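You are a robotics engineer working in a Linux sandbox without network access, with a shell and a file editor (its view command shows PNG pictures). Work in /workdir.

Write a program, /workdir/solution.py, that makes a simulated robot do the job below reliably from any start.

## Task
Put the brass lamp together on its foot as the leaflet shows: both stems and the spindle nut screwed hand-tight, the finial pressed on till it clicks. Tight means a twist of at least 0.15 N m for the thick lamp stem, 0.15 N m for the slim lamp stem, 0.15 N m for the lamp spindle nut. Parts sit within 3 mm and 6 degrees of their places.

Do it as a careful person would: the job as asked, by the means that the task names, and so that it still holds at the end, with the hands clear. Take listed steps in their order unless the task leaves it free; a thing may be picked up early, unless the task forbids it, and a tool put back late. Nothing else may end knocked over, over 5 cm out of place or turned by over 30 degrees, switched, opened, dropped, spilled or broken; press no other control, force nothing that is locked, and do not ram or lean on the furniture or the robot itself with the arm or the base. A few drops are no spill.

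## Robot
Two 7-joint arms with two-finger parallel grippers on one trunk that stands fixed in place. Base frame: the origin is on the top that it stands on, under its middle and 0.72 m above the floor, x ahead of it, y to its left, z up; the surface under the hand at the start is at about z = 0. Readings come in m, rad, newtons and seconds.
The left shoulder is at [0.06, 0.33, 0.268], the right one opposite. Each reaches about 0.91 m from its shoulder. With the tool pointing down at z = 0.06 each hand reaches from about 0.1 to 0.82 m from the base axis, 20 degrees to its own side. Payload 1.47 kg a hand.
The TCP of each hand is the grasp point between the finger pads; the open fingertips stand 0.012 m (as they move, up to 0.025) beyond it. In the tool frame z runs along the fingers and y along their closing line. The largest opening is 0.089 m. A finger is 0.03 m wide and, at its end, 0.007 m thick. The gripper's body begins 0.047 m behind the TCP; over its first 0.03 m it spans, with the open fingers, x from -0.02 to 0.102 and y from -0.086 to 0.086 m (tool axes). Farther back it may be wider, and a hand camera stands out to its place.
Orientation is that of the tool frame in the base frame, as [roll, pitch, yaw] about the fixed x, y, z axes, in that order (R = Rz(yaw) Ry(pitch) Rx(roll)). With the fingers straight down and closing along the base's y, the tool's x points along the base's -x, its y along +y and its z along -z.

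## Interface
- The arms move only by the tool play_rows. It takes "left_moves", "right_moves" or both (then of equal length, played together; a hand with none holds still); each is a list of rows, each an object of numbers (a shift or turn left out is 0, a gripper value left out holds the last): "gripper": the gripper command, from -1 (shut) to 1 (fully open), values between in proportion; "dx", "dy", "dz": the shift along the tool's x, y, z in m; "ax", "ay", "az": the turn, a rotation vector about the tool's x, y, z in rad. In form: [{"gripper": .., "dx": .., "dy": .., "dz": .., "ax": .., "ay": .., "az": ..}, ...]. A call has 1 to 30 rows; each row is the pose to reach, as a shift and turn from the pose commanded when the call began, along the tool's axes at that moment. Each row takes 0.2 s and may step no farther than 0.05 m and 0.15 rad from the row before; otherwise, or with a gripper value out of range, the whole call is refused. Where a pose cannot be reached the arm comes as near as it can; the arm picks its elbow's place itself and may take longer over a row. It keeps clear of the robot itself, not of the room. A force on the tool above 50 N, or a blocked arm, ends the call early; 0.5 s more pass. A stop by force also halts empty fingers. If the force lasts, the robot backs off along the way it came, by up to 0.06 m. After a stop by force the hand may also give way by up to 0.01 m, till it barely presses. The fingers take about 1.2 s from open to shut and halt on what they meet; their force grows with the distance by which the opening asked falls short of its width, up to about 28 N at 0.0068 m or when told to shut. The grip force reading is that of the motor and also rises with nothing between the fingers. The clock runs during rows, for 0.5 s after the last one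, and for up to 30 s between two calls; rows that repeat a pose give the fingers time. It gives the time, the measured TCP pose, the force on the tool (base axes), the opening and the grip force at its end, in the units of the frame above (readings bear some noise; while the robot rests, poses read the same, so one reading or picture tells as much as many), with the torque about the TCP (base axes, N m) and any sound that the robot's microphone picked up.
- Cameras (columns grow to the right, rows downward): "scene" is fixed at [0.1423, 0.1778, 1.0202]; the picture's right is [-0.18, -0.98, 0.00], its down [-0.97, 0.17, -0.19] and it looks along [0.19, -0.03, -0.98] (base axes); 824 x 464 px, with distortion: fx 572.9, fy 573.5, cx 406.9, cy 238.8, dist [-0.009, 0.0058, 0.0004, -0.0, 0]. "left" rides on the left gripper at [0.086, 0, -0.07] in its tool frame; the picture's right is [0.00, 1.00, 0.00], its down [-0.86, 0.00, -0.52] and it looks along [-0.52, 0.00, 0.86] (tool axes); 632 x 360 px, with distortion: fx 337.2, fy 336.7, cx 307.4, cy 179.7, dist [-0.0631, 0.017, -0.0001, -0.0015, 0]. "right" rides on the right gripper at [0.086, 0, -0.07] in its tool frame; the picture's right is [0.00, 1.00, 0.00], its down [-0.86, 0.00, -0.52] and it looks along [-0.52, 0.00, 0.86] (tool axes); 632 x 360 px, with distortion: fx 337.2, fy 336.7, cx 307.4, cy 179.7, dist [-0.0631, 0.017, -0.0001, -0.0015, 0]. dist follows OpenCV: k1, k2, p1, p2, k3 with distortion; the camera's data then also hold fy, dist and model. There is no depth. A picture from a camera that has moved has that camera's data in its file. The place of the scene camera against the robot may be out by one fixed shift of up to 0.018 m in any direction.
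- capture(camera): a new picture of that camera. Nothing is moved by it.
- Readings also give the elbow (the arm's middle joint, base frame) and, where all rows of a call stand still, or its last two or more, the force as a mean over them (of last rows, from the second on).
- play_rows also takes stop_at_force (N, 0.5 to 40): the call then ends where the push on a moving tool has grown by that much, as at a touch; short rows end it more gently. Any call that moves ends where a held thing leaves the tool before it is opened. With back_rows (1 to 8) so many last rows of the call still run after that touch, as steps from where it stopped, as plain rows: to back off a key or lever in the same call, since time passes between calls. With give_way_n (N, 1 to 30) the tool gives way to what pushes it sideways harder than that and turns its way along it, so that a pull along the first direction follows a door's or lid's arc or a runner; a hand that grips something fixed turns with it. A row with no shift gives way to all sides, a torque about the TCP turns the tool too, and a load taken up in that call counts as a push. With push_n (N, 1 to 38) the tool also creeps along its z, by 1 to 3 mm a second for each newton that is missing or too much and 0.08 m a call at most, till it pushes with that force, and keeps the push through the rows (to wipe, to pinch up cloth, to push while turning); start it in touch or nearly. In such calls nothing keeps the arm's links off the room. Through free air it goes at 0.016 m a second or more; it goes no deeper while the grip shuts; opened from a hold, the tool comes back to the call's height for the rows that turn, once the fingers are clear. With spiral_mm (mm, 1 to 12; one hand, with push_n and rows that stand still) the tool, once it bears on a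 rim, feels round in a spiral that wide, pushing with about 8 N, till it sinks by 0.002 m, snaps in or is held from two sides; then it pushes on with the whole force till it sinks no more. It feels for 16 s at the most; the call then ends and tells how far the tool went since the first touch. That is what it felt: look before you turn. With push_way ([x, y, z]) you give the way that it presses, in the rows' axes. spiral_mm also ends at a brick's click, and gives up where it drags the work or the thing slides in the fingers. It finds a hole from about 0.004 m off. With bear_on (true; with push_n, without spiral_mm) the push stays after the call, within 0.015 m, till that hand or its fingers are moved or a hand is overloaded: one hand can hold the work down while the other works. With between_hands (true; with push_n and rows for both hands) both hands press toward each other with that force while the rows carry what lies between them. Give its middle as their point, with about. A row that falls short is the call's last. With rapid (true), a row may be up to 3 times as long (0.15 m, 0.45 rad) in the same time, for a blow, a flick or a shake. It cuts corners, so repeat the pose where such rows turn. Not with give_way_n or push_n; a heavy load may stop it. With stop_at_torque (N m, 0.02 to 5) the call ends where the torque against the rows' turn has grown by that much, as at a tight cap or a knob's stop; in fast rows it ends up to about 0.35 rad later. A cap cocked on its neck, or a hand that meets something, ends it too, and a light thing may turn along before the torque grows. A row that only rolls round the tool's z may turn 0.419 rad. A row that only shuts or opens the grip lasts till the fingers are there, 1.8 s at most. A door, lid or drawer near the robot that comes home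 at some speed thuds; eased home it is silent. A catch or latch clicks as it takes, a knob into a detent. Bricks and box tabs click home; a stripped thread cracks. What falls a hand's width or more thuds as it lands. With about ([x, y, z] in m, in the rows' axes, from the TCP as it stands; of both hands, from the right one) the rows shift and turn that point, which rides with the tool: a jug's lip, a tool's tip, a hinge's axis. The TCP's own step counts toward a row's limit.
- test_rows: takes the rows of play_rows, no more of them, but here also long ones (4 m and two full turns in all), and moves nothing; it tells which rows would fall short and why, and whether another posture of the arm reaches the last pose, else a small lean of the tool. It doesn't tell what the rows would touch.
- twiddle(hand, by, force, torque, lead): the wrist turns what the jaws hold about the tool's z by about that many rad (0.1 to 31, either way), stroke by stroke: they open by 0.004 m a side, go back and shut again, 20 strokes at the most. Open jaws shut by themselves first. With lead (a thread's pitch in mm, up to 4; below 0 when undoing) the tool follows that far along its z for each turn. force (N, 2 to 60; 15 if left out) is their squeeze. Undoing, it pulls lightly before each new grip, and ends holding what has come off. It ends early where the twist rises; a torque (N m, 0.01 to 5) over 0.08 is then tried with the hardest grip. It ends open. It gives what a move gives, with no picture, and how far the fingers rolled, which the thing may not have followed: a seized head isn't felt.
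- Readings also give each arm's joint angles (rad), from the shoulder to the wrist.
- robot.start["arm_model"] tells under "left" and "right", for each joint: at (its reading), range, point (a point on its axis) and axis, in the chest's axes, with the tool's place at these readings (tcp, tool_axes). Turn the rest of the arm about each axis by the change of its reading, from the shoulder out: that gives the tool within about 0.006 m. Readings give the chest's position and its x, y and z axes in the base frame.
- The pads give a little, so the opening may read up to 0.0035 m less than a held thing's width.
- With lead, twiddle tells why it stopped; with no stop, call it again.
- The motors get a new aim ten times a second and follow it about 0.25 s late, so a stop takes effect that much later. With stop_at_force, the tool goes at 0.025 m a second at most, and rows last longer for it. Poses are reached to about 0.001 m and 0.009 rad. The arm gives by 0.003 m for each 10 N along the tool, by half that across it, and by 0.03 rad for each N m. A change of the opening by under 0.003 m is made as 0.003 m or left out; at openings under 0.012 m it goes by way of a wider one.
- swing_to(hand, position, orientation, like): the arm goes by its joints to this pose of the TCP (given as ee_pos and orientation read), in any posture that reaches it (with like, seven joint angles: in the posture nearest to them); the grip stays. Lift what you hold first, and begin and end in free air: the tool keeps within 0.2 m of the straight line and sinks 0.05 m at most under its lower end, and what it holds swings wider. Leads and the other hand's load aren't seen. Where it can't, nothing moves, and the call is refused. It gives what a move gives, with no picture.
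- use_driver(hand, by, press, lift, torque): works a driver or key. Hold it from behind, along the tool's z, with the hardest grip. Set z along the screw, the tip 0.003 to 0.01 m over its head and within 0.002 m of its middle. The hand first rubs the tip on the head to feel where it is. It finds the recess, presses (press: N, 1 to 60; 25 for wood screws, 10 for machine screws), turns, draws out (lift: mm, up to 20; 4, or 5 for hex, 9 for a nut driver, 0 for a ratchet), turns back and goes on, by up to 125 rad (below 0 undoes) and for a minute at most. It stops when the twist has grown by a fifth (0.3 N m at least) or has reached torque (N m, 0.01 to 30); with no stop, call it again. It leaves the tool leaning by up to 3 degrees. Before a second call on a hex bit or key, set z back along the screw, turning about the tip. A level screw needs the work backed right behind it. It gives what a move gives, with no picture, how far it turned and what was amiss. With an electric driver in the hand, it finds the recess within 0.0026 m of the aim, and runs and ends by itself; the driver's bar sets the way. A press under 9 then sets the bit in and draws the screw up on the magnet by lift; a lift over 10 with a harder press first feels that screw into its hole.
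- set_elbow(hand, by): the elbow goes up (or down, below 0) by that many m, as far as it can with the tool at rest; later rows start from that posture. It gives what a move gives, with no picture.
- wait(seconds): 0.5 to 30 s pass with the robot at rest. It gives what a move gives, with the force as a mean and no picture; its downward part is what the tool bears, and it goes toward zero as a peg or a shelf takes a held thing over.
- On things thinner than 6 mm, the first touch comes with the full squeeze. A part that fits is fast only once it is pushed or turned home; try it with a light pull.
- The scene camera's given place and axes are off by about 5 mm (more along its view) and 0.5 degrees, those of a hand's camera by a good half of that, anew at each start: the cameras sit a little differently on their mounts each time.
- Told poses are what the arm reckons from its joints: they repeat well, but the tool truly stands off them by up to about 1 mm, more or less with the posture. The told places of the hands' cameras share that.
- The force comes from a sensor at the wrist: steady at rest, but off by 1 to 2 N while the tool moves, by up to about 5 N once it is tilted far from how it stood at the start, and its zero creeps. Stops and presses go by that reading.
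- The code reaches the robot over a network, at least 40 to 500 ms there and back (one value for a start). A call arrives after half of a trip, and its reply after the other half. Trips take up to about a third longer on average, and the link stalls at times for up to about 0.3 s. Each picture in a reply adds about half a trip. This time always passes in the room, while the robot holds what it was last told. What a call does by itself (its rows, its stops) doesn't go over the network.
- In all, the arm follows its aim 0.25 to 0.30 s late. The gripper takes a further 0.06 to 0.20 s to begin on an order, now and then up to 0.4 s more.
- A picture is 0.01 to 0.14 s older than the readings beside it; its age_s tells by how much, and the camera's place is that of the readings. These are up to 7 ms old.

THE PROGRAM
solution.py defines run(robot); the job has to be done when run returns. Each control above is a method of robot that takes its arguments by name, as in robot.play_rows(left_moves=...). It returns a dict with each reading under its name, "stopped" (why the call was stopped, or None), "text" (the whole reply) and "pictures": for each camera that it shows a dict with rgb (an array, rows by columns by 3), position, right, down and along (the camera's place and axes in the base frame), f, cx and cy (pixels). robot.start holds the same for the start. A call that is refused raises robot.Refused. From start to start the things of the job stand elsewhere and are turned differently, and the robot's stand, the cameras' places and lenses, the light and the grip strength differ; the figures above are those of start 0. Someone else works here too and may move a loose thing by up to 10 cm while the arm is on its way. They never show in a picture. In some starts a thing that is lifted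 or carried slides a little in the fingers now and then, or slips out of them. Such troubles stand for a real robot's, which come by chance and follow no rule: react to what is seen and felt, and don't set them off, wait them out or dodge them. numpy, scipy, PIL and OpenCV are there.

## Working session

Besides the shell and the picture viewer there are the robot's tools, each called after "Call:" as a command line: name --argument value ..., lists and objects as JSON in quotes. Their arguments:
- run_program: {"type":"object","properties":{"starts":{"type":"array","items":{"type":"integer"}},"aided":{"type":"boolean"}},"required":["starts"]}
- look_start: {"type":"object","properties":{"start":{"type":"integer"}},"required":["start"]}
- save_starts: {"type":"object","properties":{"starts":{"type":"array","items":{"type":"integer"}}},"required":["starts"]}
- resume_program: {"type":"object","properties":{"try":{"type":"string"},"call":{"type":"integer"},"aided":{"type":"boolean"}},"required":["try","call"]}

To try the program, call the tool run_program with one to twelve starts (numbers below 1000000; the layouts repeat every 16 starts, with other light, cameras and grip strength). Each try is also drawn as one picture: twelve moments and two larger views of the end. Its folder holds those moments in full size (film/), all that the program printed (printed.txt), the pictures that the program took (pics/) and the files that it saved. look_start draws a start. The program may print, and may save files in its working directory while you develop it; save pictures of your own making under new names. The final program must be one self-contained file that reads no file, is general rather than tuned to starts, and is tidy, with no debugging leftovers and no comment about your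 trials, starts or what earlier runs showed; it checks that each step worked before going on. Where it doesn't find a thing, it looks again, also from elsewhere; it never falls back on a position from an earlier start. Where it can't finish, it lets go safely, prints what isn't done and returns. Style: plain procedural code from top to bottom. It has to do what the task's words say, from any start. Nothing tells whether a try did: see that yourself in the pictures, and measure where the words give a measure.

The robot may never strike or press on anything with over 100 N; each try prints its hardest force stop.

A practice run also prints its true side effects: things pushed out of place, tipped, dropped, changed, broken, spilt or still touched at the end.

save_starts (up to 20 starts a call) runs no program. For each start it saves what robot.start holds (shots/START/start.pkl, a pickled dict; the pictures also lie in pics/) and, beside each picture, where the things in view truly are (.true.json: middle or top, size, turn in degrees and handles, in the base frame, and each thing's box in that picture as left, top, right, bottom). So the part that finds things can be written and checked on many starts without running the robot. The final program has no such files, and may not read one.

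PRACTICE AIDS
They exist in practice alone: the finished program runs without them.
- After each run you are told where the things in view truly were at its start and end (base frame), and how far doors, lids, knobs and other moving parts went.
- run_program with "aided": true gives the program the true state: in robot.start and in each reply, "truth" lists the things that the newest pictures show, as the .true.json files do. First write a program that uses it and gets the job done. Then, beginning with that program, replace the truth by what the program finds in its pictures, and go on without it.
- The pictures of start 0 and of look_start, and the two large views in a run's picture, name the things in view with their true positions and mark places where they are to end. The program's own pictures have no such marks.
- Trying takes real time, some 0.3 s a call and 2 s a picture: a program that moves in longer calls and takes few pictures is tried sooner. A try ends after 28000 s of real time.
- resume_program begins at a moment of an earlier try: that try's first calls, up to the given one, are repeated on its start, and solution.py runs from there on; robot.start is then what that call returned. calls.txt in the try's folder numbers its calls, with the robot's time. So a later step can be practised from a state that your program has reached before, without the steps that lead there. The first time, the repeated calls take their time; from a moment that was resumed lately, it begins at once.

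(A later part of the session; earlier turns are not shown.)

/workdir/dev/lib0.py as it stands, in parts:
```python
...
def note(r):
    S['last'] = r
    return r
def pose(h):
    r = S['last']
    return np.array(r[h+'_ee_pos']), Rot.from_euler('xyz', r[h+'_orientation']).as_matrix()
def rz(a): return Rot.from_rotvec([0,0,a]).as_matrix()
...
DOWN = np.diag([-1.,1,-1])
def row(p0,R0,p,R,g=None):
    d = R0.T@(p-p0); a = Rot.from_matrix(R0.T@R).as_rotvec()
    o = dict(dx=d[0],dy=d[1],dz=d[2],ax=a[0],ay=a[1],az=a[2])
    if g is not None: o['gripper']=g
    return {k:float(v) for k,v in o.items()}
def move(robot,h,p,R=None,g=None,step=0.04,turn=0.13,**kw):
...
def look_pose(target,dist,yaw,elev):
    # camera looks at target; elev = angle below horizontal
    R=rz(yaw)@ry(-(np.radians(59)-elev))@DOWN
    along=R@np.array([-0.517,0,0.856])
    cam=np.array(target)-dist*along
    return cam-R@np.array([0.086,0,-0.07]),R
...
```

```bash
cd /workdir; ls -R runs/002_start0; cat runs/002_start0/calls.txt; head -40 runs/002_start0/printed.txt
```

```text
runs/002_start0:
calls.txt
film
film.png
pics
printed.txt
solution.py

runs/002_start0/film:
00_0s.png
01_0s.png
02_5s.png
03_5s.png
04_5s.png
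05_5s.png
06_11s.png
07_11s.png
08_11s.png
09_11s.png
10_11s.png
11_11s.png

runs/002_start0/pics:
000_left.json
000_left.png
000_right.json
000_right.png
000_scene.json
000_scene.png
002_right.json
002_right.png
005_right.json
005_right.png
007_right.json
007_right.png
009_right.json
009_right.png
012_right.json
012_right.png
1 2.6 s play_rows
2 2.8 s capture
3 5.3 s play_rows
4 5.4 s capture
5 6.9 s play_rows
6 7.0 s capture
7 8.4 s play_rows
8 8.5 s capture
9 11.1 s play_rows
10 11.2 s capture
dict_keys(['stopped', 'text', 'time_s', 'left_ee_pos', 'left_orientation', 'left_contact_force', 'left_wrist_torque', 'left_gripper_width', 'left_grasp_force', 'left_joint angles', 'left_elbow', 'right_ee_pos', 'right_orientation', 'right_contact_force', 'right_wrist_torque', 'right_gripper_width', 'right_grasp_force', 'right_joint angles', 'right_elbow', 'chest position', 'chest axes', 'truth', 'pictures', 'arm_model'])
['Refused', 'start']
right move [0.453  0.225  0.2798] err [ 0.2 -0.4  0.6] [-0.0031  0.0021 -0.0013] None pics [] q [1.009, 0.538, 0.113, 1.276, -0.559, 1.15, -1.854]
time_s: 2.6
left_ee_pos: [0.3357, 0.4883, 0.3587]
left_orientation: [-3.141, 0.0, 3.14]
left_contact_force: [-0.1, 0.0, 0.1]
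left_wrist_torque: [-0.01, -0.01, 0.0]
left_gripper_width: 0.0887
left_grasp_force: 0.1
left_joint angles: [-0.911, -0.562, 0.276, 2.157, 0.147, 1.531, 2.457]
left_elbow: [0.0021, 0.2321, 0.543]
right_ee_pos: [0.4532, 0.2246, 0.2804]
right_orientation: [-3.138, 0.504, 3.142]
right_contact_force: [-0.2, -0.1, -0.1]
right_wrist_torque: [0.0, -0.03, 0.01]
right_gripper_width: 0.0887
right_grasp_force: 0.1
right_joint angles: [1.009, 0.538, 0.113, 1.276, -0.559, 1.15, -1.854]
right_elbow: [0.159, -0.1619, 0.493]
right joints allow a turn about the tool's z of: [5.411, -1.222]
chest position: [0.0001, 0.0001, 0.2679]
chest axes: [[1.0, 0.0, 0.0], [0.0, 1.0, 0.0], [0.0, 0.0, 1.0]]
dict_keys(['stopped', 'text', 'taken', 'truth', 'pictures']) taken
right move [0.5857 0.13   0.2701] err [-0.4  1.3 -1.7] [0.0049 0.0001 0.0011] None pics [] q [0.752, 0.529, 0.093, 1.347, -0.503, 0.963, -2.089]
time_s: 5.3
left_ee_pos: [0.3356, 0.4884, 0.3588]
left_orientation: [-3.141, 0.0, 3.14]
left_contact_force: [0.0, 0.1, 0.1]
left_wrist_torque: [-0.01, -0.01, 0.0]
left_gripper_width: 0.0887
left_grasp_force: 0.0
left_joint angles: [-0.911, -0.562, 0.276, 2.157, 0.147, 1.531, 2.457]
left_elbow: [0.0021, 0.2321, 0.543]
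right_ee_pos: [0.5853, 0.1313, 0.2684]
right_orientation: [3.136, 0.506, 3.14]
right_contact_force: [0.3, 0.1, 0.1]
right_wrist_torque: [-0.01, 0.03, -0.02]
right_gripper_width: 0.0887
right_grasp_force: 0.1
```

View /workdir/runs/002_start0/film.png

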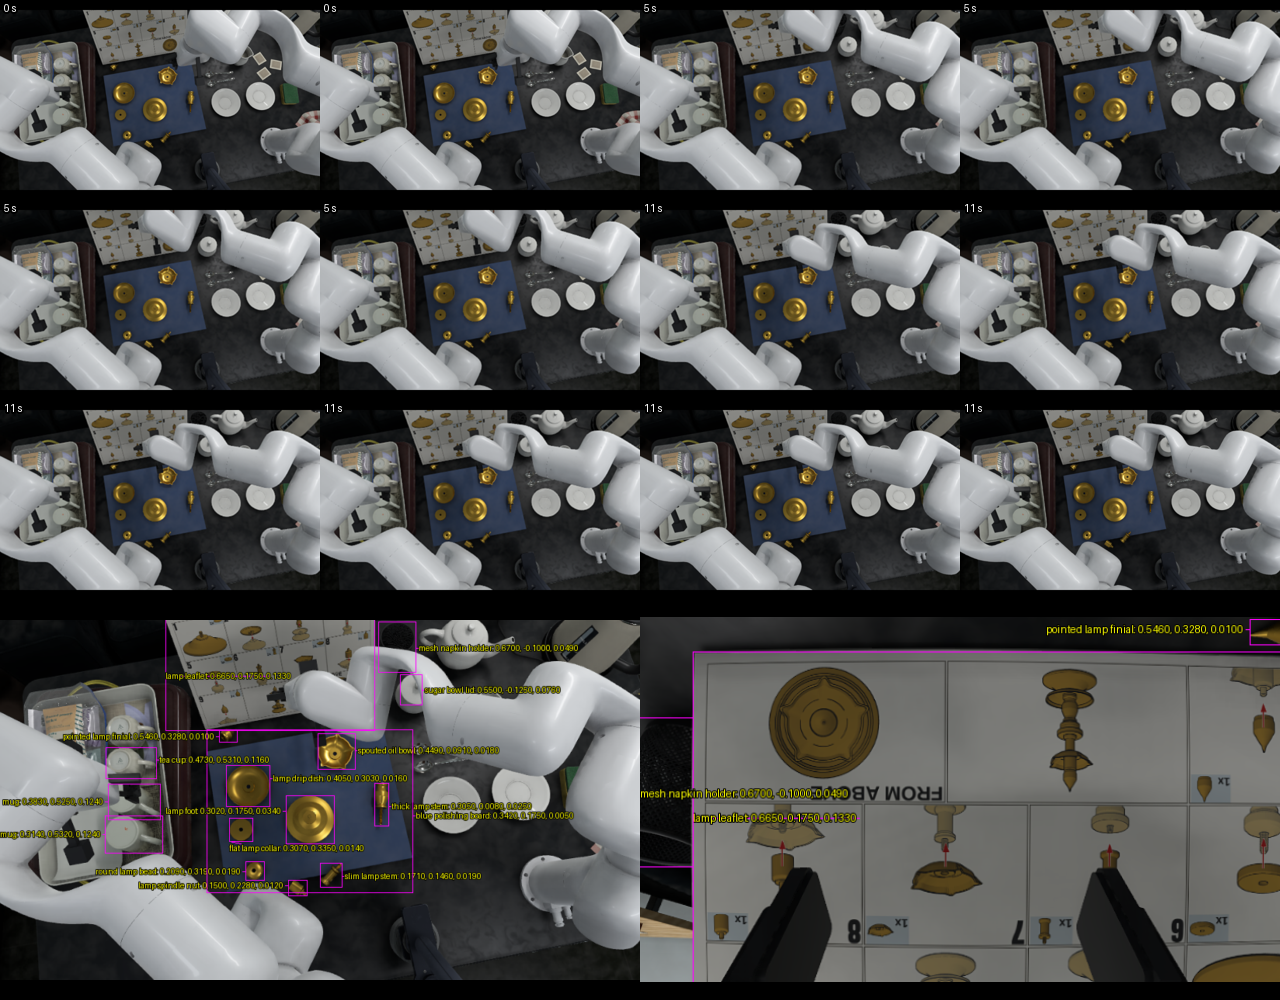

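```bash
cd /workdir; python3 -c "
import cv2,numpy as np
ims=[cv2.resize(cv2.rotate(cv2.imread(f'runs/002_start0/pics/{n}_right.png'),cv2.ROTATE_180),None,fx=1.5,fy=1.5,interpolation=cv2.INTER_CUBIC) for n in ['002','005','007','012']]
cv2.imwrite('pics/leaf.png',np.vstack([np.hstack(ims[:2]),np.hstack(ims[2:])]))
"
```

```text
(no output)
```

View /workdir/pics/leaf.png

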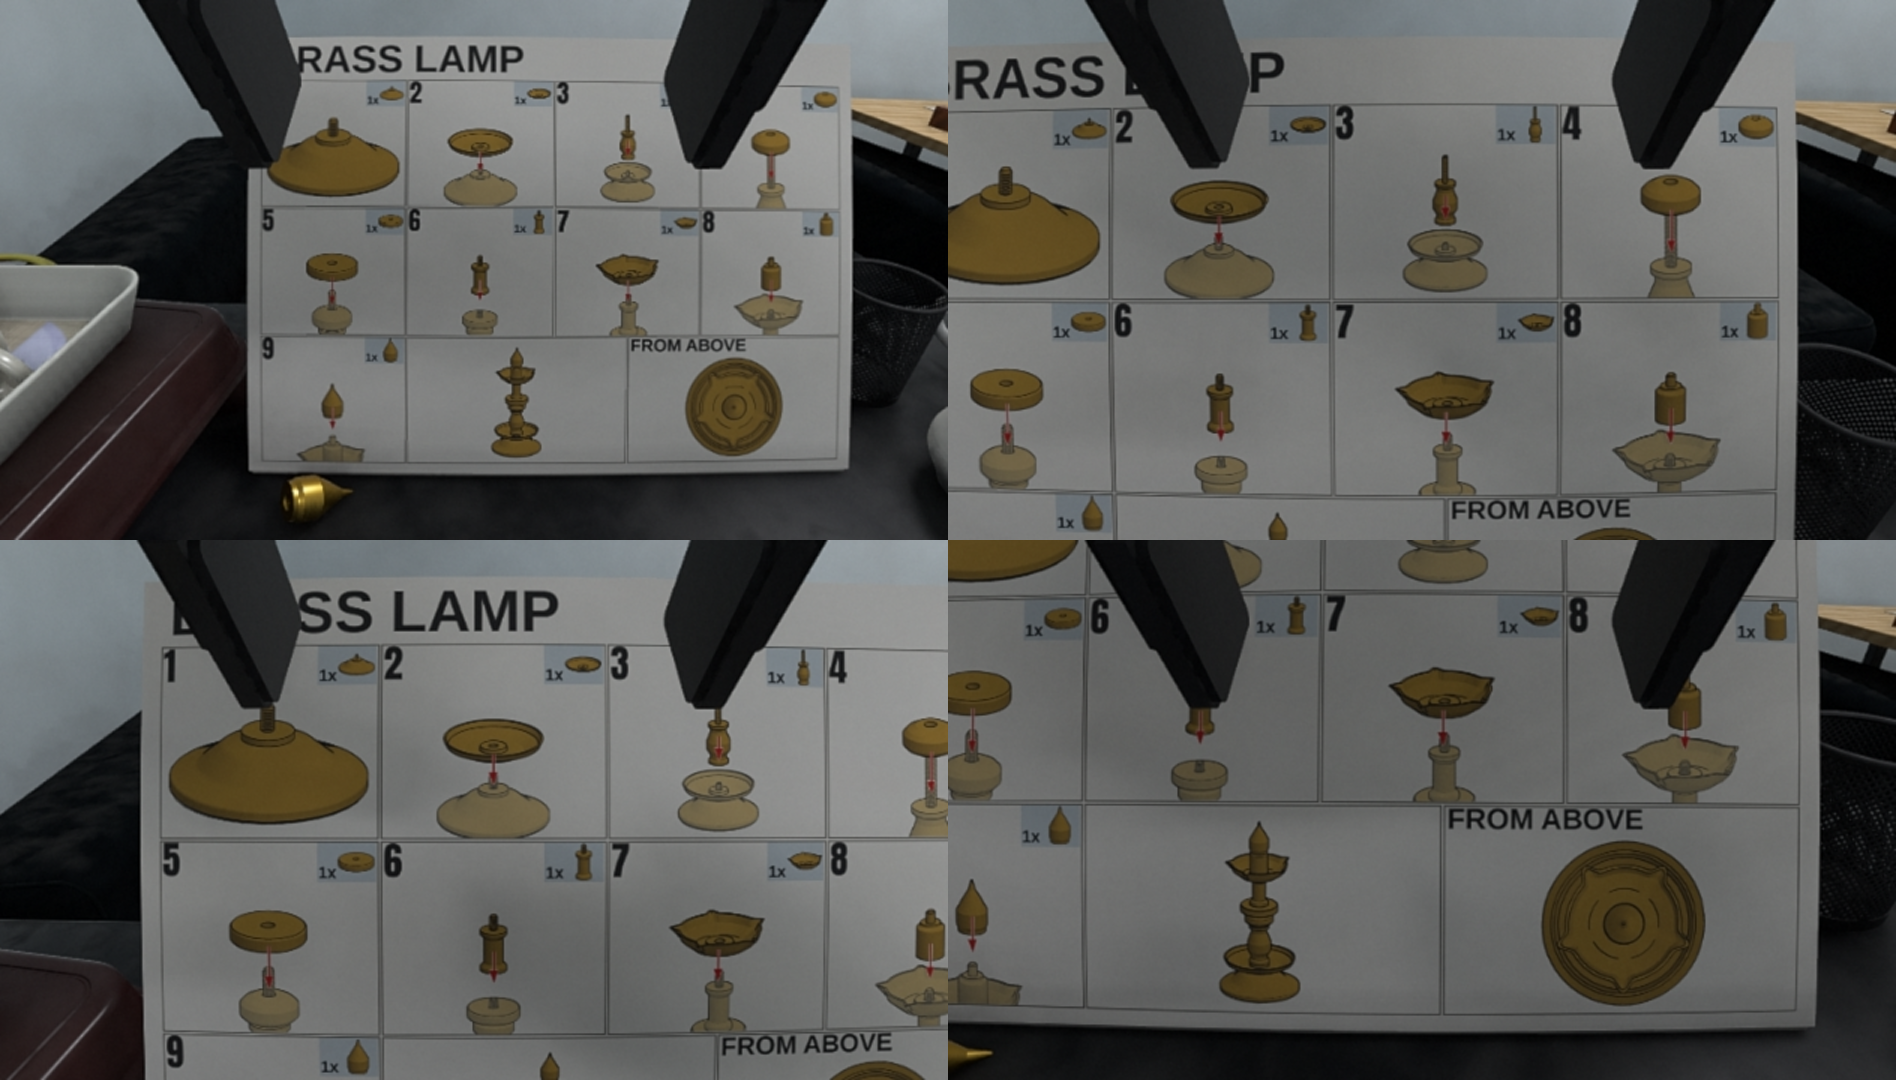

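```bash
cd /workdir; cat dev/lib0.py > solution.py; cat >> solution.py <<'EOF'
def run(robot):
    note(robot.start)
    out=[]
    def shot(h,name,tgt,d,yaw,elev):
        p,R=look_pose(tgt,d,np.radians(yaw),np.radians(elev))
        p0,R0=pose(h)
        if np.linalg.norm(p-p0)>0.08:
            move(robot,h,[p0[0],p0[1],max(p0[2],0.15)])
            move(robot,h,[p[0],p[1],max(p[2],0.15)],R)
        r=move(robot,h,p,R)
        r=robot.capture(camera=h)
        out.append((name,r['pictures'][h],r.get('truth')))
    shot('right','bowl',[0.449,0.091,0.018],0.16,0,90)
    shot('right','bowl',[0.449,0.091,0.018],0.17,0,55)
    shot('right','thick',[0.305,0.008,0.025],0.155,0,90)
    shot('right','thick',[0.305,0.008,0.025],0.17,0,50)
    shot('right','slim',[0.171,0.146,0.019],0.155,45,90)
    shot('right','nut',[0.15,0.228,0.012],0.16,45,90)
    shot('right','foot',[0.302,0.175,0.04],0.17,90,55)
    shot('right','foot',[0.302,0.175,0.04],0.21,90,25)
    shot('right','foot',[0.302,0.175,0.04],0.17,90,90)
    move(robot,'right',[0.35,-0.1,0.25],DOWN)
    shot('left','dish',[0.405,0.303,0.016],0.165,0,90)
    shot('left','dish',[0.405,0.303,0.016],0.18,0,50)
    shot('left','finial',[0.546,0.328,0.01],0.17,0,90)
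    shot('left','collar',[0.307,0.335,0.014],0.16,0,90)
    shot('left','collar',[0.307,0.335,0.014],0.17,0,55)
    shot('left','bead',[0.209,0.319,0.019],0.16,-30,90)
    shot('left','bead',[0.209,0.319,0.019],0.17,-90,70)
    pickle.dump(out,open('close.pkl','wb'))
EOF
```

```text
(no output)
```

Call:
run_program --starts '[0]' --aided true

```text
start 0: the program ran to its end; ended at 61 s after 51 calls; force stops 0; side effects: none; picture: runs/003_start0/film.png
truly, at the start (base frame, m): lamp drip dish middle [0.405, 0.303, 0.016], turned -167.0 degrees; round lamp bead middle [0.209, 0.319, 0.019], turned -56.0 degrees; flat lamp collar middle [0.307, 0.335, 0.014], turned -90.0 degrees; spouted oil bowl middle [0.449, 0.091, 0.018], turned 143.0 degrees; thick lamp stem middle [0.305, 0.008, 0.025], turned 76.0 degrees; slim lamp stem middle [0.171, 0.146, 0.019], turned 81.0 degrees; lamp spindle nut middle [0.15, 0.228, 0.012], turned 136.0 degrees; pointed lamp finial middle [0.546, 0.328, 0.01], turned 56.0 degrees; mug middle [0.314, 0.532, 0.124], turned -114.0 degrees; mug middle [0.383, 0.525, 0.124], turned -128.0 degrees; tea cup middle [0.473, 0.531, 0.116], turned -97.0 degrees; paper napkin middle [0.325, 0.649, 0.092], its own corners [[0.257, 0.716, 0.117], [0.254, 0.581, 0.114], [0.404, 0.581, 0.088], [0.404, 0.717, 0.088]], 100% lying open; serving tray middle [0.45, 0.6, 0.1], turned -90.0 degrees; paper napkin middle [0.326, 0.649, 0.089], its own corners [[0.256, 0.716, 0.113], [0.254, 0.581, 0.111], [0.404, 0.581, 0.086], [0.404, 0.717, 0.086]], 100% lying open; paper napkin middle [0.325, 0.649, 0.088], its own corners [[0.256, 0.717, 0.112], [0.254, 0.581, 0.109], [0.404, 0.582, 0.085], [0.404, 0.718, 0.085]],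 97% lying open; tea cup middle [0.547, 0.523, 0.116], turned -92.0 degrees
truly, at the end (base frame, m): lamp drip dish middle [0.43, 0.321, 0.016], turned -167.0 degrees; round lamp bead middle [0.209, 0.319, 0.019], turned -56.0 degrees; flat lamp collar middle [0.307, 0.335, 0.014], turned -90.0 degrees; spouted oil bowl middle [0.449, 0.091, 0.018], turned 143.0 degrees; thick lamp stem middle [0.305, 0.008, 0.025], turned 76.0 degrees; slim lamp stem middle [0.171, 0.146, 0.019], turned 81.0 degrees; lamp spindle nut middle [0.15, 0.228, 0.012], turned 136.0 degrees; pointed lamp finial middle [0.546, 0.328, 0.01], turned 56.0 degrees; lamp foot middle [0.302, 0.175, 0.034], turned -90.0 degrees; blue polishing board middle [0.342, 0.175, 0.005], turned -90.0 degrees; teaspoon middle [0.38, -0.16, 0.007], turned 93.0 degrees; teaspoon middle [0.42, -0.16, 0.007], turned 86.0 degrees; saucer middle [0.275, -0.155, 0.009], turned -90.0 degrees; mug middle [0.314, 0.532, 0.124], turned -114.0 degrees; sugar bowl lid middle [0.55, -0.125, 0.076], turned -90.0 degrees; milk jug middle [0.48, -0.25, 0.05], turned 60.0 degrees
1, 0.319, -2.943]
right move [0.3016 0.0954 0.15  ] err [ 0.4 -0.9  0.3] [-0.001   0.0017 -0.0009] None pics [] q [-0.646, 0.826, 1.536, 2.447, -1.141, 0.415, -3.014]
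right move [0.302  0.2123 0.15  ] err [ -0.5 -13.4  -0.9] [ 0.1321  0.0005 -0.0005] None pics [] q [0.684, 1.447, 1.815, 0.942, -1.58, 2.25, -3.061]
right move [0.302  0.2123 0.1057] err [ -0.1 -13.6  42.4] [ 0.133  -0.0033 -0.0006] None pics [] q [0.681, 1.447, 1.813, 0.948, -1.581, 2.246, -3.06]
right move [ 0.35 -0.1   0.25] err [-1.6  0.1  1.2] [ 0.0004 -0.003  -0.0036] None pics [] q [-0.506, 1.689, 2.297, 2.183, -1.211, 2.225, -1.384]
left move [0.3356 0.4884 0.3587] err [0.  0.  0.1] [ 0.001 -0.    -0.   ] None pics [] q [-0.911, -0.562, 0.276, 2.157, 0.147, 1.531, 2.457]
left move [0.4423 0.303  0.15  ] err [-0.1  0.4  0.3] [ 0.0014 -0.0021 -0.0004] None pics [] q [-2.115, -0.48, 2.037, 1.939, 0.346, 1.552, 2.883]
left move [0.4423 0.303  0.0767] err [ 0.2 -1.  -0.3] [ 0.0014 -0.0021 -0.0004] None pics [] q [-2.194, -0.613, 2.145, 1.998, 0.456, 1.401, 2.822]
left move [0.3849 0.303  0.0979] err [-0.2  1.2  0.5] [ 0.0016  0.0041 -0.0033] None pics [] q [-0.867, -0.63, 1.075, 2.8, 0.873, 0.703, 2.604]
left move [0.3847 0.3042 0.15  ] err [-0.1  0.   0.3] [0.    0.001 0.   ] None pics [] q [-0.817, -0.778, 0.915, 2.74, 0.773, 0.927, 2.639]
left move [0.5833 0.328  0.15  ] err [ 0.   0.4 -0.6] [-0.0065  0.0039  0.0035] None pics [] q [-2.623, -0.963, 2.192, 1.143, 0.574, 1.888, 2.796]
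left move [0.5833 0.328  0.0757] err [ 0.3 -0.2 -0. ] [ 0.0014 -0.005   0.0048] None pics [] q [-2.604, -1.033, 2.239, 1.246, 0.609, 1.724, 2.789]
left move [0.5836 0.3278 0.15  ] err [ 0.4 -0.4  0.4] [ 0.0017  0.     -0.001 ] None pics [] q [-2.62, -0.948, 2.208, 1.155, 0.557, 1.869, 2.808]
left move [0.3443 0.335  0.15  ] err [-0.3  2.1 -0.1] [-0.0014 -0.002  -0.0028] None pics [] q [-1.524, -0.503, 1.412, 2.32, 0.356, 1.489, 2.731]
left move [0.3443 0.335  0.0697] err [ 0.  -0.3 -0.1] [ 0.0005  0.0039 -0.0039] None pics [] q [-1.805, -0.539, 1.772, 2.384, 0.463, 1.281, 2.704]
left move [0.2998 0.335  0.0892] err [ 3.5  0.  -1.1] [ 0.0016  0.0438 -0.0015] None pics [] q [-0.794, -0.874, 0.948, 2.965, 0.86, 0.962, 2.51]
left move [0.2413 0.3004 0.0747] err [ 0.8 -0.9  0.1] [-0.0042  0.0024  0.0009] None pics [] q [-0.897, -0.644, 1.276, 2.751, 0.445, 1.225, 2.471]
left move [0.209  0.3064 0.0935] err [ 0.3  0.3 -0.4] [0.     0.0016 0.0095] None pics [] q [0.949, -1.351, -0.726, 3.159, -0.836, 1.499, 2.557]
```

```bash
cd /workdir; head -24 runs/003_start0/printed.txt; ls runs/003_start0; python3 -c "
import cv2,numpy as np,pickle
o=pickle.load(open('runs/003_start0/close.pkl','rb'))
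ims=[]
for n,p,t in o:
    im=p['rgb'][:,:,::-1][:, 127:487].copy()
    cv2.putText(im,n,(5,20),0,0.6,(0,0,255),1)
    ims.append(cv2.resize(im,None,fx=1.25,fy=1.25,interpolation=cv2.INTER_CUBIC))
cv2.imwrite('pics/close.png',np.vstack([np.hstack(ims[i:i+4]) for i in range(0,16,4)]))
"
```

```text
right move [0.3898 0.0341 0.3182] err [0.  0.1 0. ] [0. 0. 0.] None pics [] q [0.749, 0.04, 0.087, 1.737, -0.003, 1.363, -2.306]
right move [0.4863 0.091  0.15  ] err [-0.2  0.2 -2.2] [ 0.0014  0.0019 -0.0024] None pics [] q [0.59, 1.002, 0.126, 0.773, 0.234, 1.796, -2.456]
right move [0.4863 0.091  0.0737] err [ 1.4 -0.5  2.5] [ 0.0014 -0.0031 -0.0024] None pics [] q [0.585, 1.04, 0.129, 0.908, 0.216, 1.627, -2.499]
right move [0.4418 0.091  0.0932] err [-0.7 -0.7 -0.7] [-0.0016 -0.0002  0.0005] None pics [] q [0.888, 0.452, -0.042, 1.859, -0.049, 0.789, -2.257]
right move [0.4411 0.0903 0.15  ] err [ 0.   0.7 -0.1] [-0.002   0.004   0.0009] None pics [] q [0.878, 0.37, -0.028, 1.801, -0.052, 0.93, -2.26]
right move [0.3423 0.008  0.15  ] err [ 0.2 -0.1  1.1] [ 0.0074 -0.003   0.0022] None pics [] q [0.654, 0.304, 0.047, 1.888, 0.333, 1.382, -2.578]
right move [0.3423 0.008  0.0757] err [-0.  -0.4 -1. ] [-0.0031 -0.0001  0.0023] None pics [] q [0.695, 0.431, 0.016, 1.941, 0.356, 1.222, -2.634]
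right move [0.2913 0.008  0.0993] err [-0.5  0.   0.2] [0.0016 0.0001 0.0038] None pics [] q [0.937, -0.031, 0.077, 2.515, -0.236, 0.586, -1.939]
right move [0.2908 0.008  0.15  ] err [0.4 0.8 0.4] [-0.0031 -0.     -0.0057] None pics [] q [0.941, -0.141, 0.086, 2.459, -0.182, 0.75, -1.986]
right move [0.1974 0.1724 0.15  ] err [ 0.7 -0.7 -0.5] [-0.0038  0.0018  0.001 ] None pics [] q [1.059, 0.681, 0.208, 1.318, 0.105, 1.646, -2.691]
right move [0.1974 0.1724 0.0697] err [-0.8  0.5  0.9] [ 0.0012 -0.0017  0.0034] None pics [] q [1.075, 0.768, 0.187, 1.403, 0.099, 1.471, -2.721]
right move [0.1966 0.1729 0.15  ] err [ 0.  -0.8 -0.8] [-0.     -0.0014 -0.0024] None pics [] q [1.054, 0.675, 0.216, 1.328, 0.099, 1.635, -2.688]
right move [0.1764 0.2544 0.15  ] err [ 10.6 -42.2  -0.6] [-0.0009 -0.001   0.001 ] None pics [] q [1.108, 0.84, 0.23, 1.056, 0.087, 1.737, -2.628]
right move [0.1764 0.2544 0.0677] err [ 0.2 -1.5  3.1] [ 0.0004  0.0003 -0.0001] None pics [] q [1.173, 1.126, 0.237, 0.771, 0.054, 1.728, -2.604]
right move [0.1766 0.2529 0.15  ] err [  0.3  -0.7 -49.8] [ 0.0001 -0.0013  0.0025] None pics [] q [1.173, 1.105, 0.246, 0.728, 0.054, 1.791, -2.592]
right move [0.302  0.1678 0.15  ] err [-1.2 -0.8  0.4] [ 0.0032 -0.0016 -0.0003] None pics [] q [0.047, 0.798, 1.326, 1.841, -0.845, 1.138, -3.06]
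right move [0.302  0.1678 0.1152] err [ 0.7  0.3 -0.7] [-0.0018  0.0036 -0.004 ] None pics [] q [0.086, 0.838, 1.255, 1.857, -0.892, 1.08, -3.037]
right move [0.302  0.0949 0.1184] err [-0.4  0.5  0.6] [-0.0004 -0.0013  0.0029] None pics [] q [-0.555, 0.801, 1.391, 2.442, -1.251, 0.319, -2.943]
right move [0.3016 0.0954 0.15  ] err [ 0.4 -0.9  0.3] [-0.001   0.0017 -0.0009] None pics [] q [-0.646, 0.826, 1.536, 2.447, -1.141, 0.415, -3.014]
right move [0.302  0.2123 0.15  ] err [ -0.5 -13.4  -0.9] [ 0.1321  0.0005 -0.0005] None pics [] q [0.684, 1.447, 1.815, 0.942, -1.58, 2.25, -3.061]
right move [0.302  0.2123 0.1057] err [ -0.1 -13.6  42.4] [ 0.133  -0.0033 -0.0006] None pics [] q [0.681, 1.447, 1.813, 0.948, -1.581, 2.246, -3.06]
right move [ 0.35 -0.1   0.25] err [-1.6  0.1  1.2] [ 0.0004 -0.003  -0.0036] None pics [] q [-0.506, 1.689, 2.297, 2.183, -1.211, 2.225, -1.384]
left move [0.3356 0.4884 0.3587] err [0.  0.  0.1] [ 0.001 -0.    -0.   ] None pics [] q [-0.911, -0.562, 0.276, 2.157, 0.147, 1.531, 2.457]
left move [0.4423 0.303  0.15  ] err [-0.1  0.4  0.3] [ 0.0014 -0.0021 -0.0004] None pics [] q [-2.115, -0.48, 2.037, 1.939, 0.346, 1.552, 2.883]
calls.txt
close.pkl
film
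film.png
pics
printed.txt
solution.py
```

View /workdir/pics/close.png

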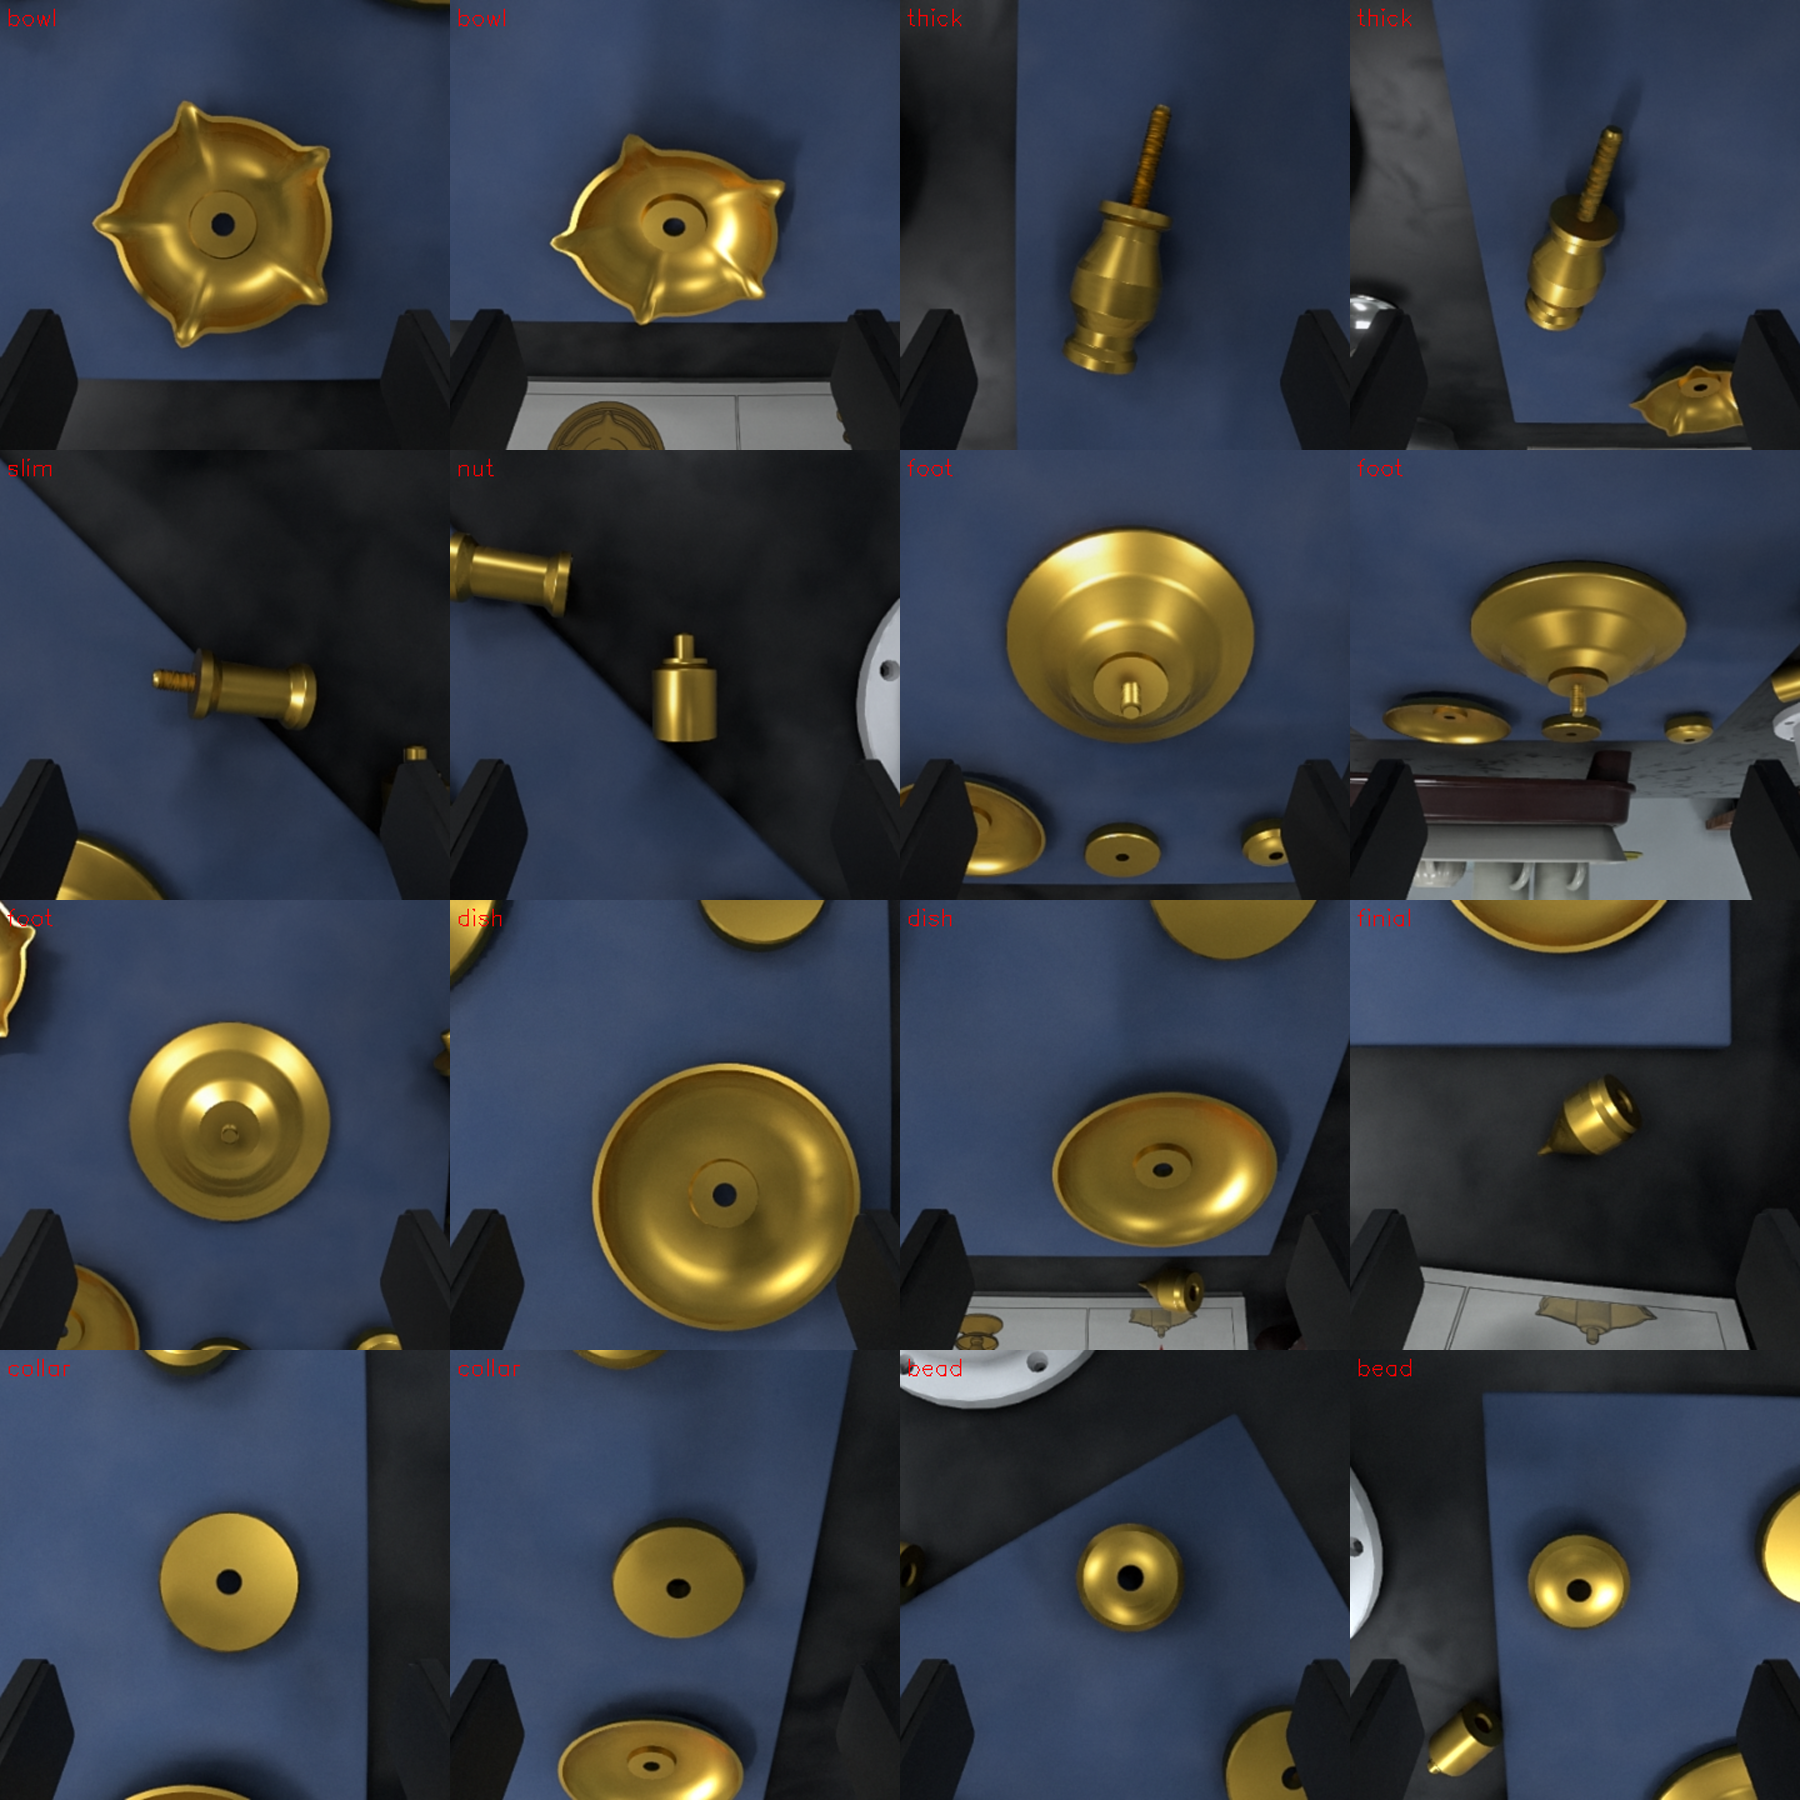

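```bash
cd /workdir; cat > dev/zoom.py <<'EOF'
import cv2,numpy as np,pickle
def project(pic,P):
    P=np.asarray(P,float)
    A=np.array([pic['right'],pic['down'],pic['along']])
    q=(P-pic['position'])@A.T
    x=q[...,0]/q[...,2]; y=q[...,1]/q[...,2]
    k1,k2,p1,p2,k3=pic['dist']; r2=x*x+y*y
    s=1+k1*r2+k2*r2*r2+k3*r2**3
    xd=x*s+2*p1*x*y+p2*(r2+2*x*x); yd=y*s+p1*(r2+2*y*y)+2*p2*x*y
    return np.stack([pic['cx']+pic['f']*xd,pic['cy']+pic['fy']*yd],-1)
def rect(pic,c,u,v,hw,hh,ppm=8,grid=5):
    a=np.arange(-hw*ppm,hw*ppm)/ppm/1000; b=np.arange(-hh*ppm,hh*ppm)/ppm/1000
    P=np.array(c)+a[None,:,None]*np.array(u)+b[:,None,None]*np.array(v)
    m=project(pic,P).astype(np.float32)
    im=cv2.remap(pic['rgb'][:,:,::-1],m[...,0],m[...,1],cv2.INTER_CUBIC)
    im=(255*(im/255.)**0.7).astype(np.uint8)
    ov=im.copy()
    for x in range(-(hw//grid)*grid,hw,grid):
        cv2.line(ov,((x+hw)*ppm,0),((x+hw)*ppm,2*hh*ppm),(255,255,255),1)
        if x%10==0: cv2.putText(im,str(x),((x+hw)*ppm,12),0,0.45,(0,255,255),1)
    for y in range(-(hh//grid)*grid,hh,grid):
        cv2.line(ov,(0,(y+hh)*ppm),(2*hw*ppm,(y+hh)*ppm),(255,255,255),1)
        if y%10==0: cv2.putText(im,str(y),(0,(y+hh)*ppm),0,0.45,(0,255,255),1)
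    return cv2.addWeighted(im,0.75,ov,0.25,0)
if __name__=='__main__':
    o=pickle.load(open('runs/003_start0/close.pkl','rb'))
    def ax(yaw,tilt):
        y=np.radians(yaw-90);t=np.radians(tilt)
        return np.array([np.cos(y)*np.sin(t),np.sin(y)*np.sin(t),np.cos(t)]),np.array([-np.sin(y),np.cos(y),0])
    ims=[]
    for k,c,yaw,tilt in [(2,[0.305,0.008,0.025],76,90),(4,[0.171,0.146,0.019],81,76),(5,[0.15,0.228,0.012],136,90),(11,[0.546,0.328,0.01],56,115)]:
        u,v=ax(yaw,tilt)
        ims.append(rect(o[k][1],c,u,v,55,25))
    cv2.imwrite('pics/z.png',np.vstack([np.hstack(ims[:2]),np.hstack(ims[2:])]))
EOF
python3 dev/zoom.py
```

```text
(no output)
```

View /workdir/pics/z.png

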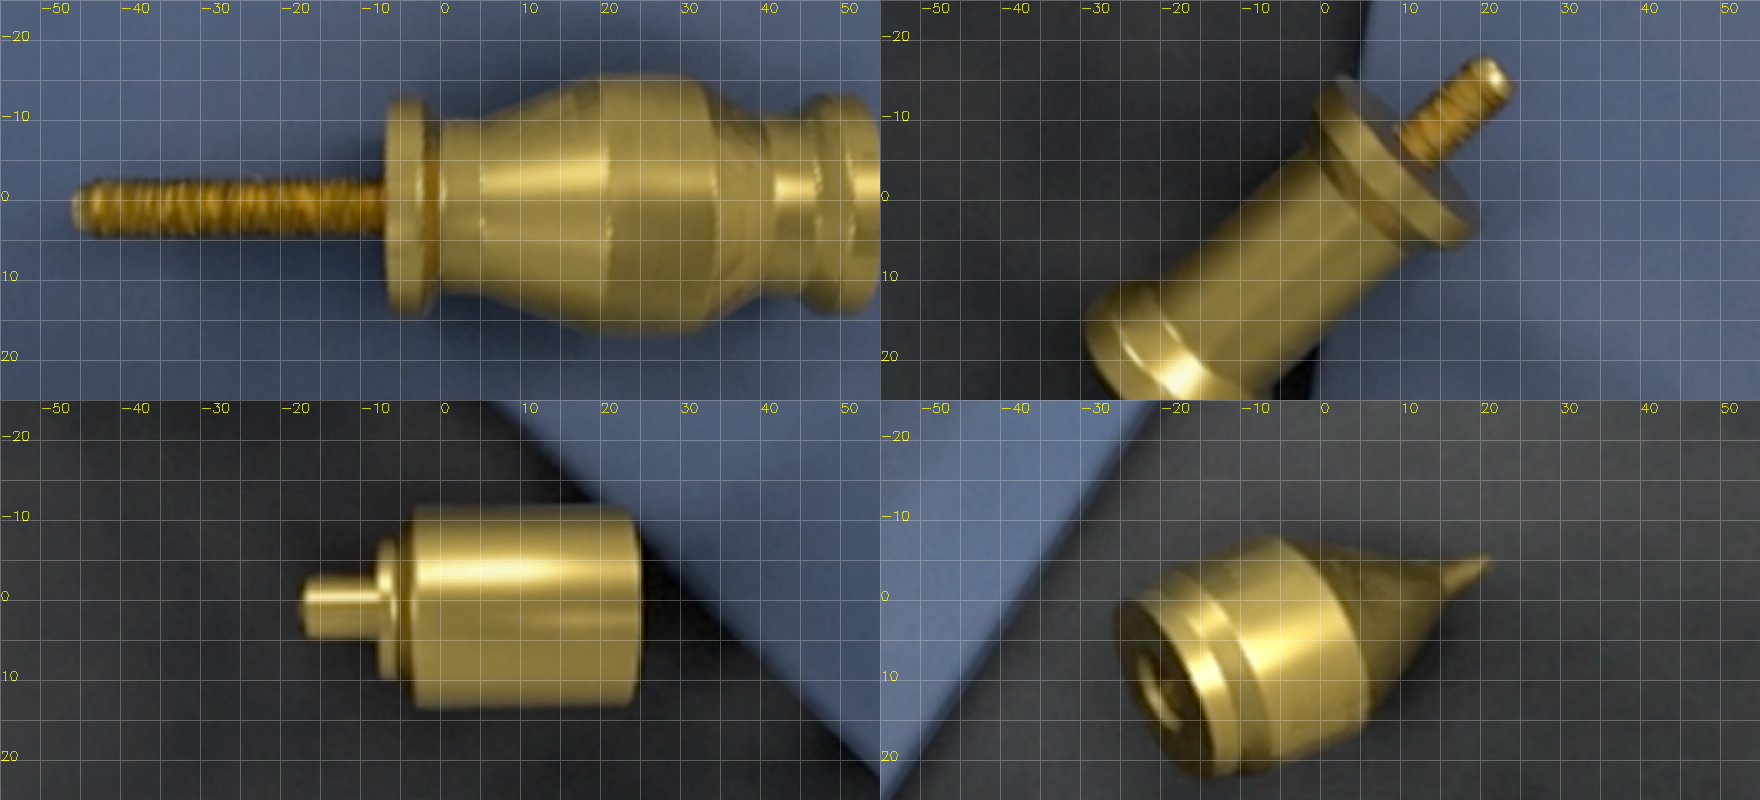

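```bash
cd /workdir; cat dev/lib0.py > solution.py; cat >> solution.py <<'EOF'
def run(robot):
    note(robot.start)
    h='right'
    pc,Rc=pose(h)
    def go(p,R,hold=0,g=None):
        nonlocal pc,Rc
        p=np.array(p,float)
        rv=Rot.from_matrix(Rc.T@R).as_rotvec()
        n=max(1,int(np.ceil(max(np.linalg.norm(p-pc)/0.04,np.linalg.norm(rv)/0.13))))
        rows=[row(pc,Rc,pc+(p-pc)*i/n,Rc@Rot.from_rotvec(rv*i/n).as_matrix(),g) for i in range(1,n+1)]
        rows+=[rows[-1]]*hold
        r=note(robot.play_rows(right_moves=rows))
        pc,Rc=p,R
        p1,R1=pose(h)
        print(np.round(p,4),hold,'err',np.round((p1-p)*1000,1),np.round(Rot.from_matrix(R1@R.T).as_rotvec(),4),r['time_s'],r['right_contact_force'],r['right_wrist_torque'],r['right_gripper_width'],r['right_grasp_force'])
    go([0.3,0.1,0.15],DOWN)
    for i in range(3): go(pc,Rc)
    go(pc,Rc,10)
    for d in [0.0003,0.0003,0.0003,0.0003,0.001,0.001,-0.0005,-0.0005,-0.001,-0.002]:
        go(pc+[d,0,0],Rc)
    for d in [0.0003,0.0003,0.0003,0.0003,0.001,0.001,-0.0005,-0.0005,-0.001,-0.002]:
        go(pc+[0,d,0],Rc)
    go(pc+[0,0,-0.05],Rc,3)
    go(pc+[0,0,0.05],Rc,3)
    for g in [0.5,0,-0.5,-0.8,-1,1]:
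        go(pc,Rc,0,g)
    t=robot.test_rows(right_moves=[dict(dx=0.1),dict(dx=-0.6),dict(az=3.0)])
    print(t)
    out=[]
    # look at the left hand's fingers
    move(robot,'left',[0.35,0.35,0.2],DOWN)
    p,R=look_pose([0.35,0.35,0.22],0.22,np.radians(90),np.radians(5))
    move(robot,'right',p,R)
    for yaw,g in [(0,1),(-90,1),(-90,-0.4),(-90,-1),(-180,-1)]:
        move(robot,'left',[0.35,0.35,0.2],rz(np.radians(yaw))@DOWN)
        r=move(robot,'left',[0.35,0.35,0.2],rz(np.radians(yaw))@DOWN,g=g)
        out.append((r,robot.capture(camera='right')['pictures']['right'],robot.capture(camera='left')['pictures']['left']))
    pickle.dump(out,open('fing.pkl','wb'))
EOF
```

```text
(no output)
```

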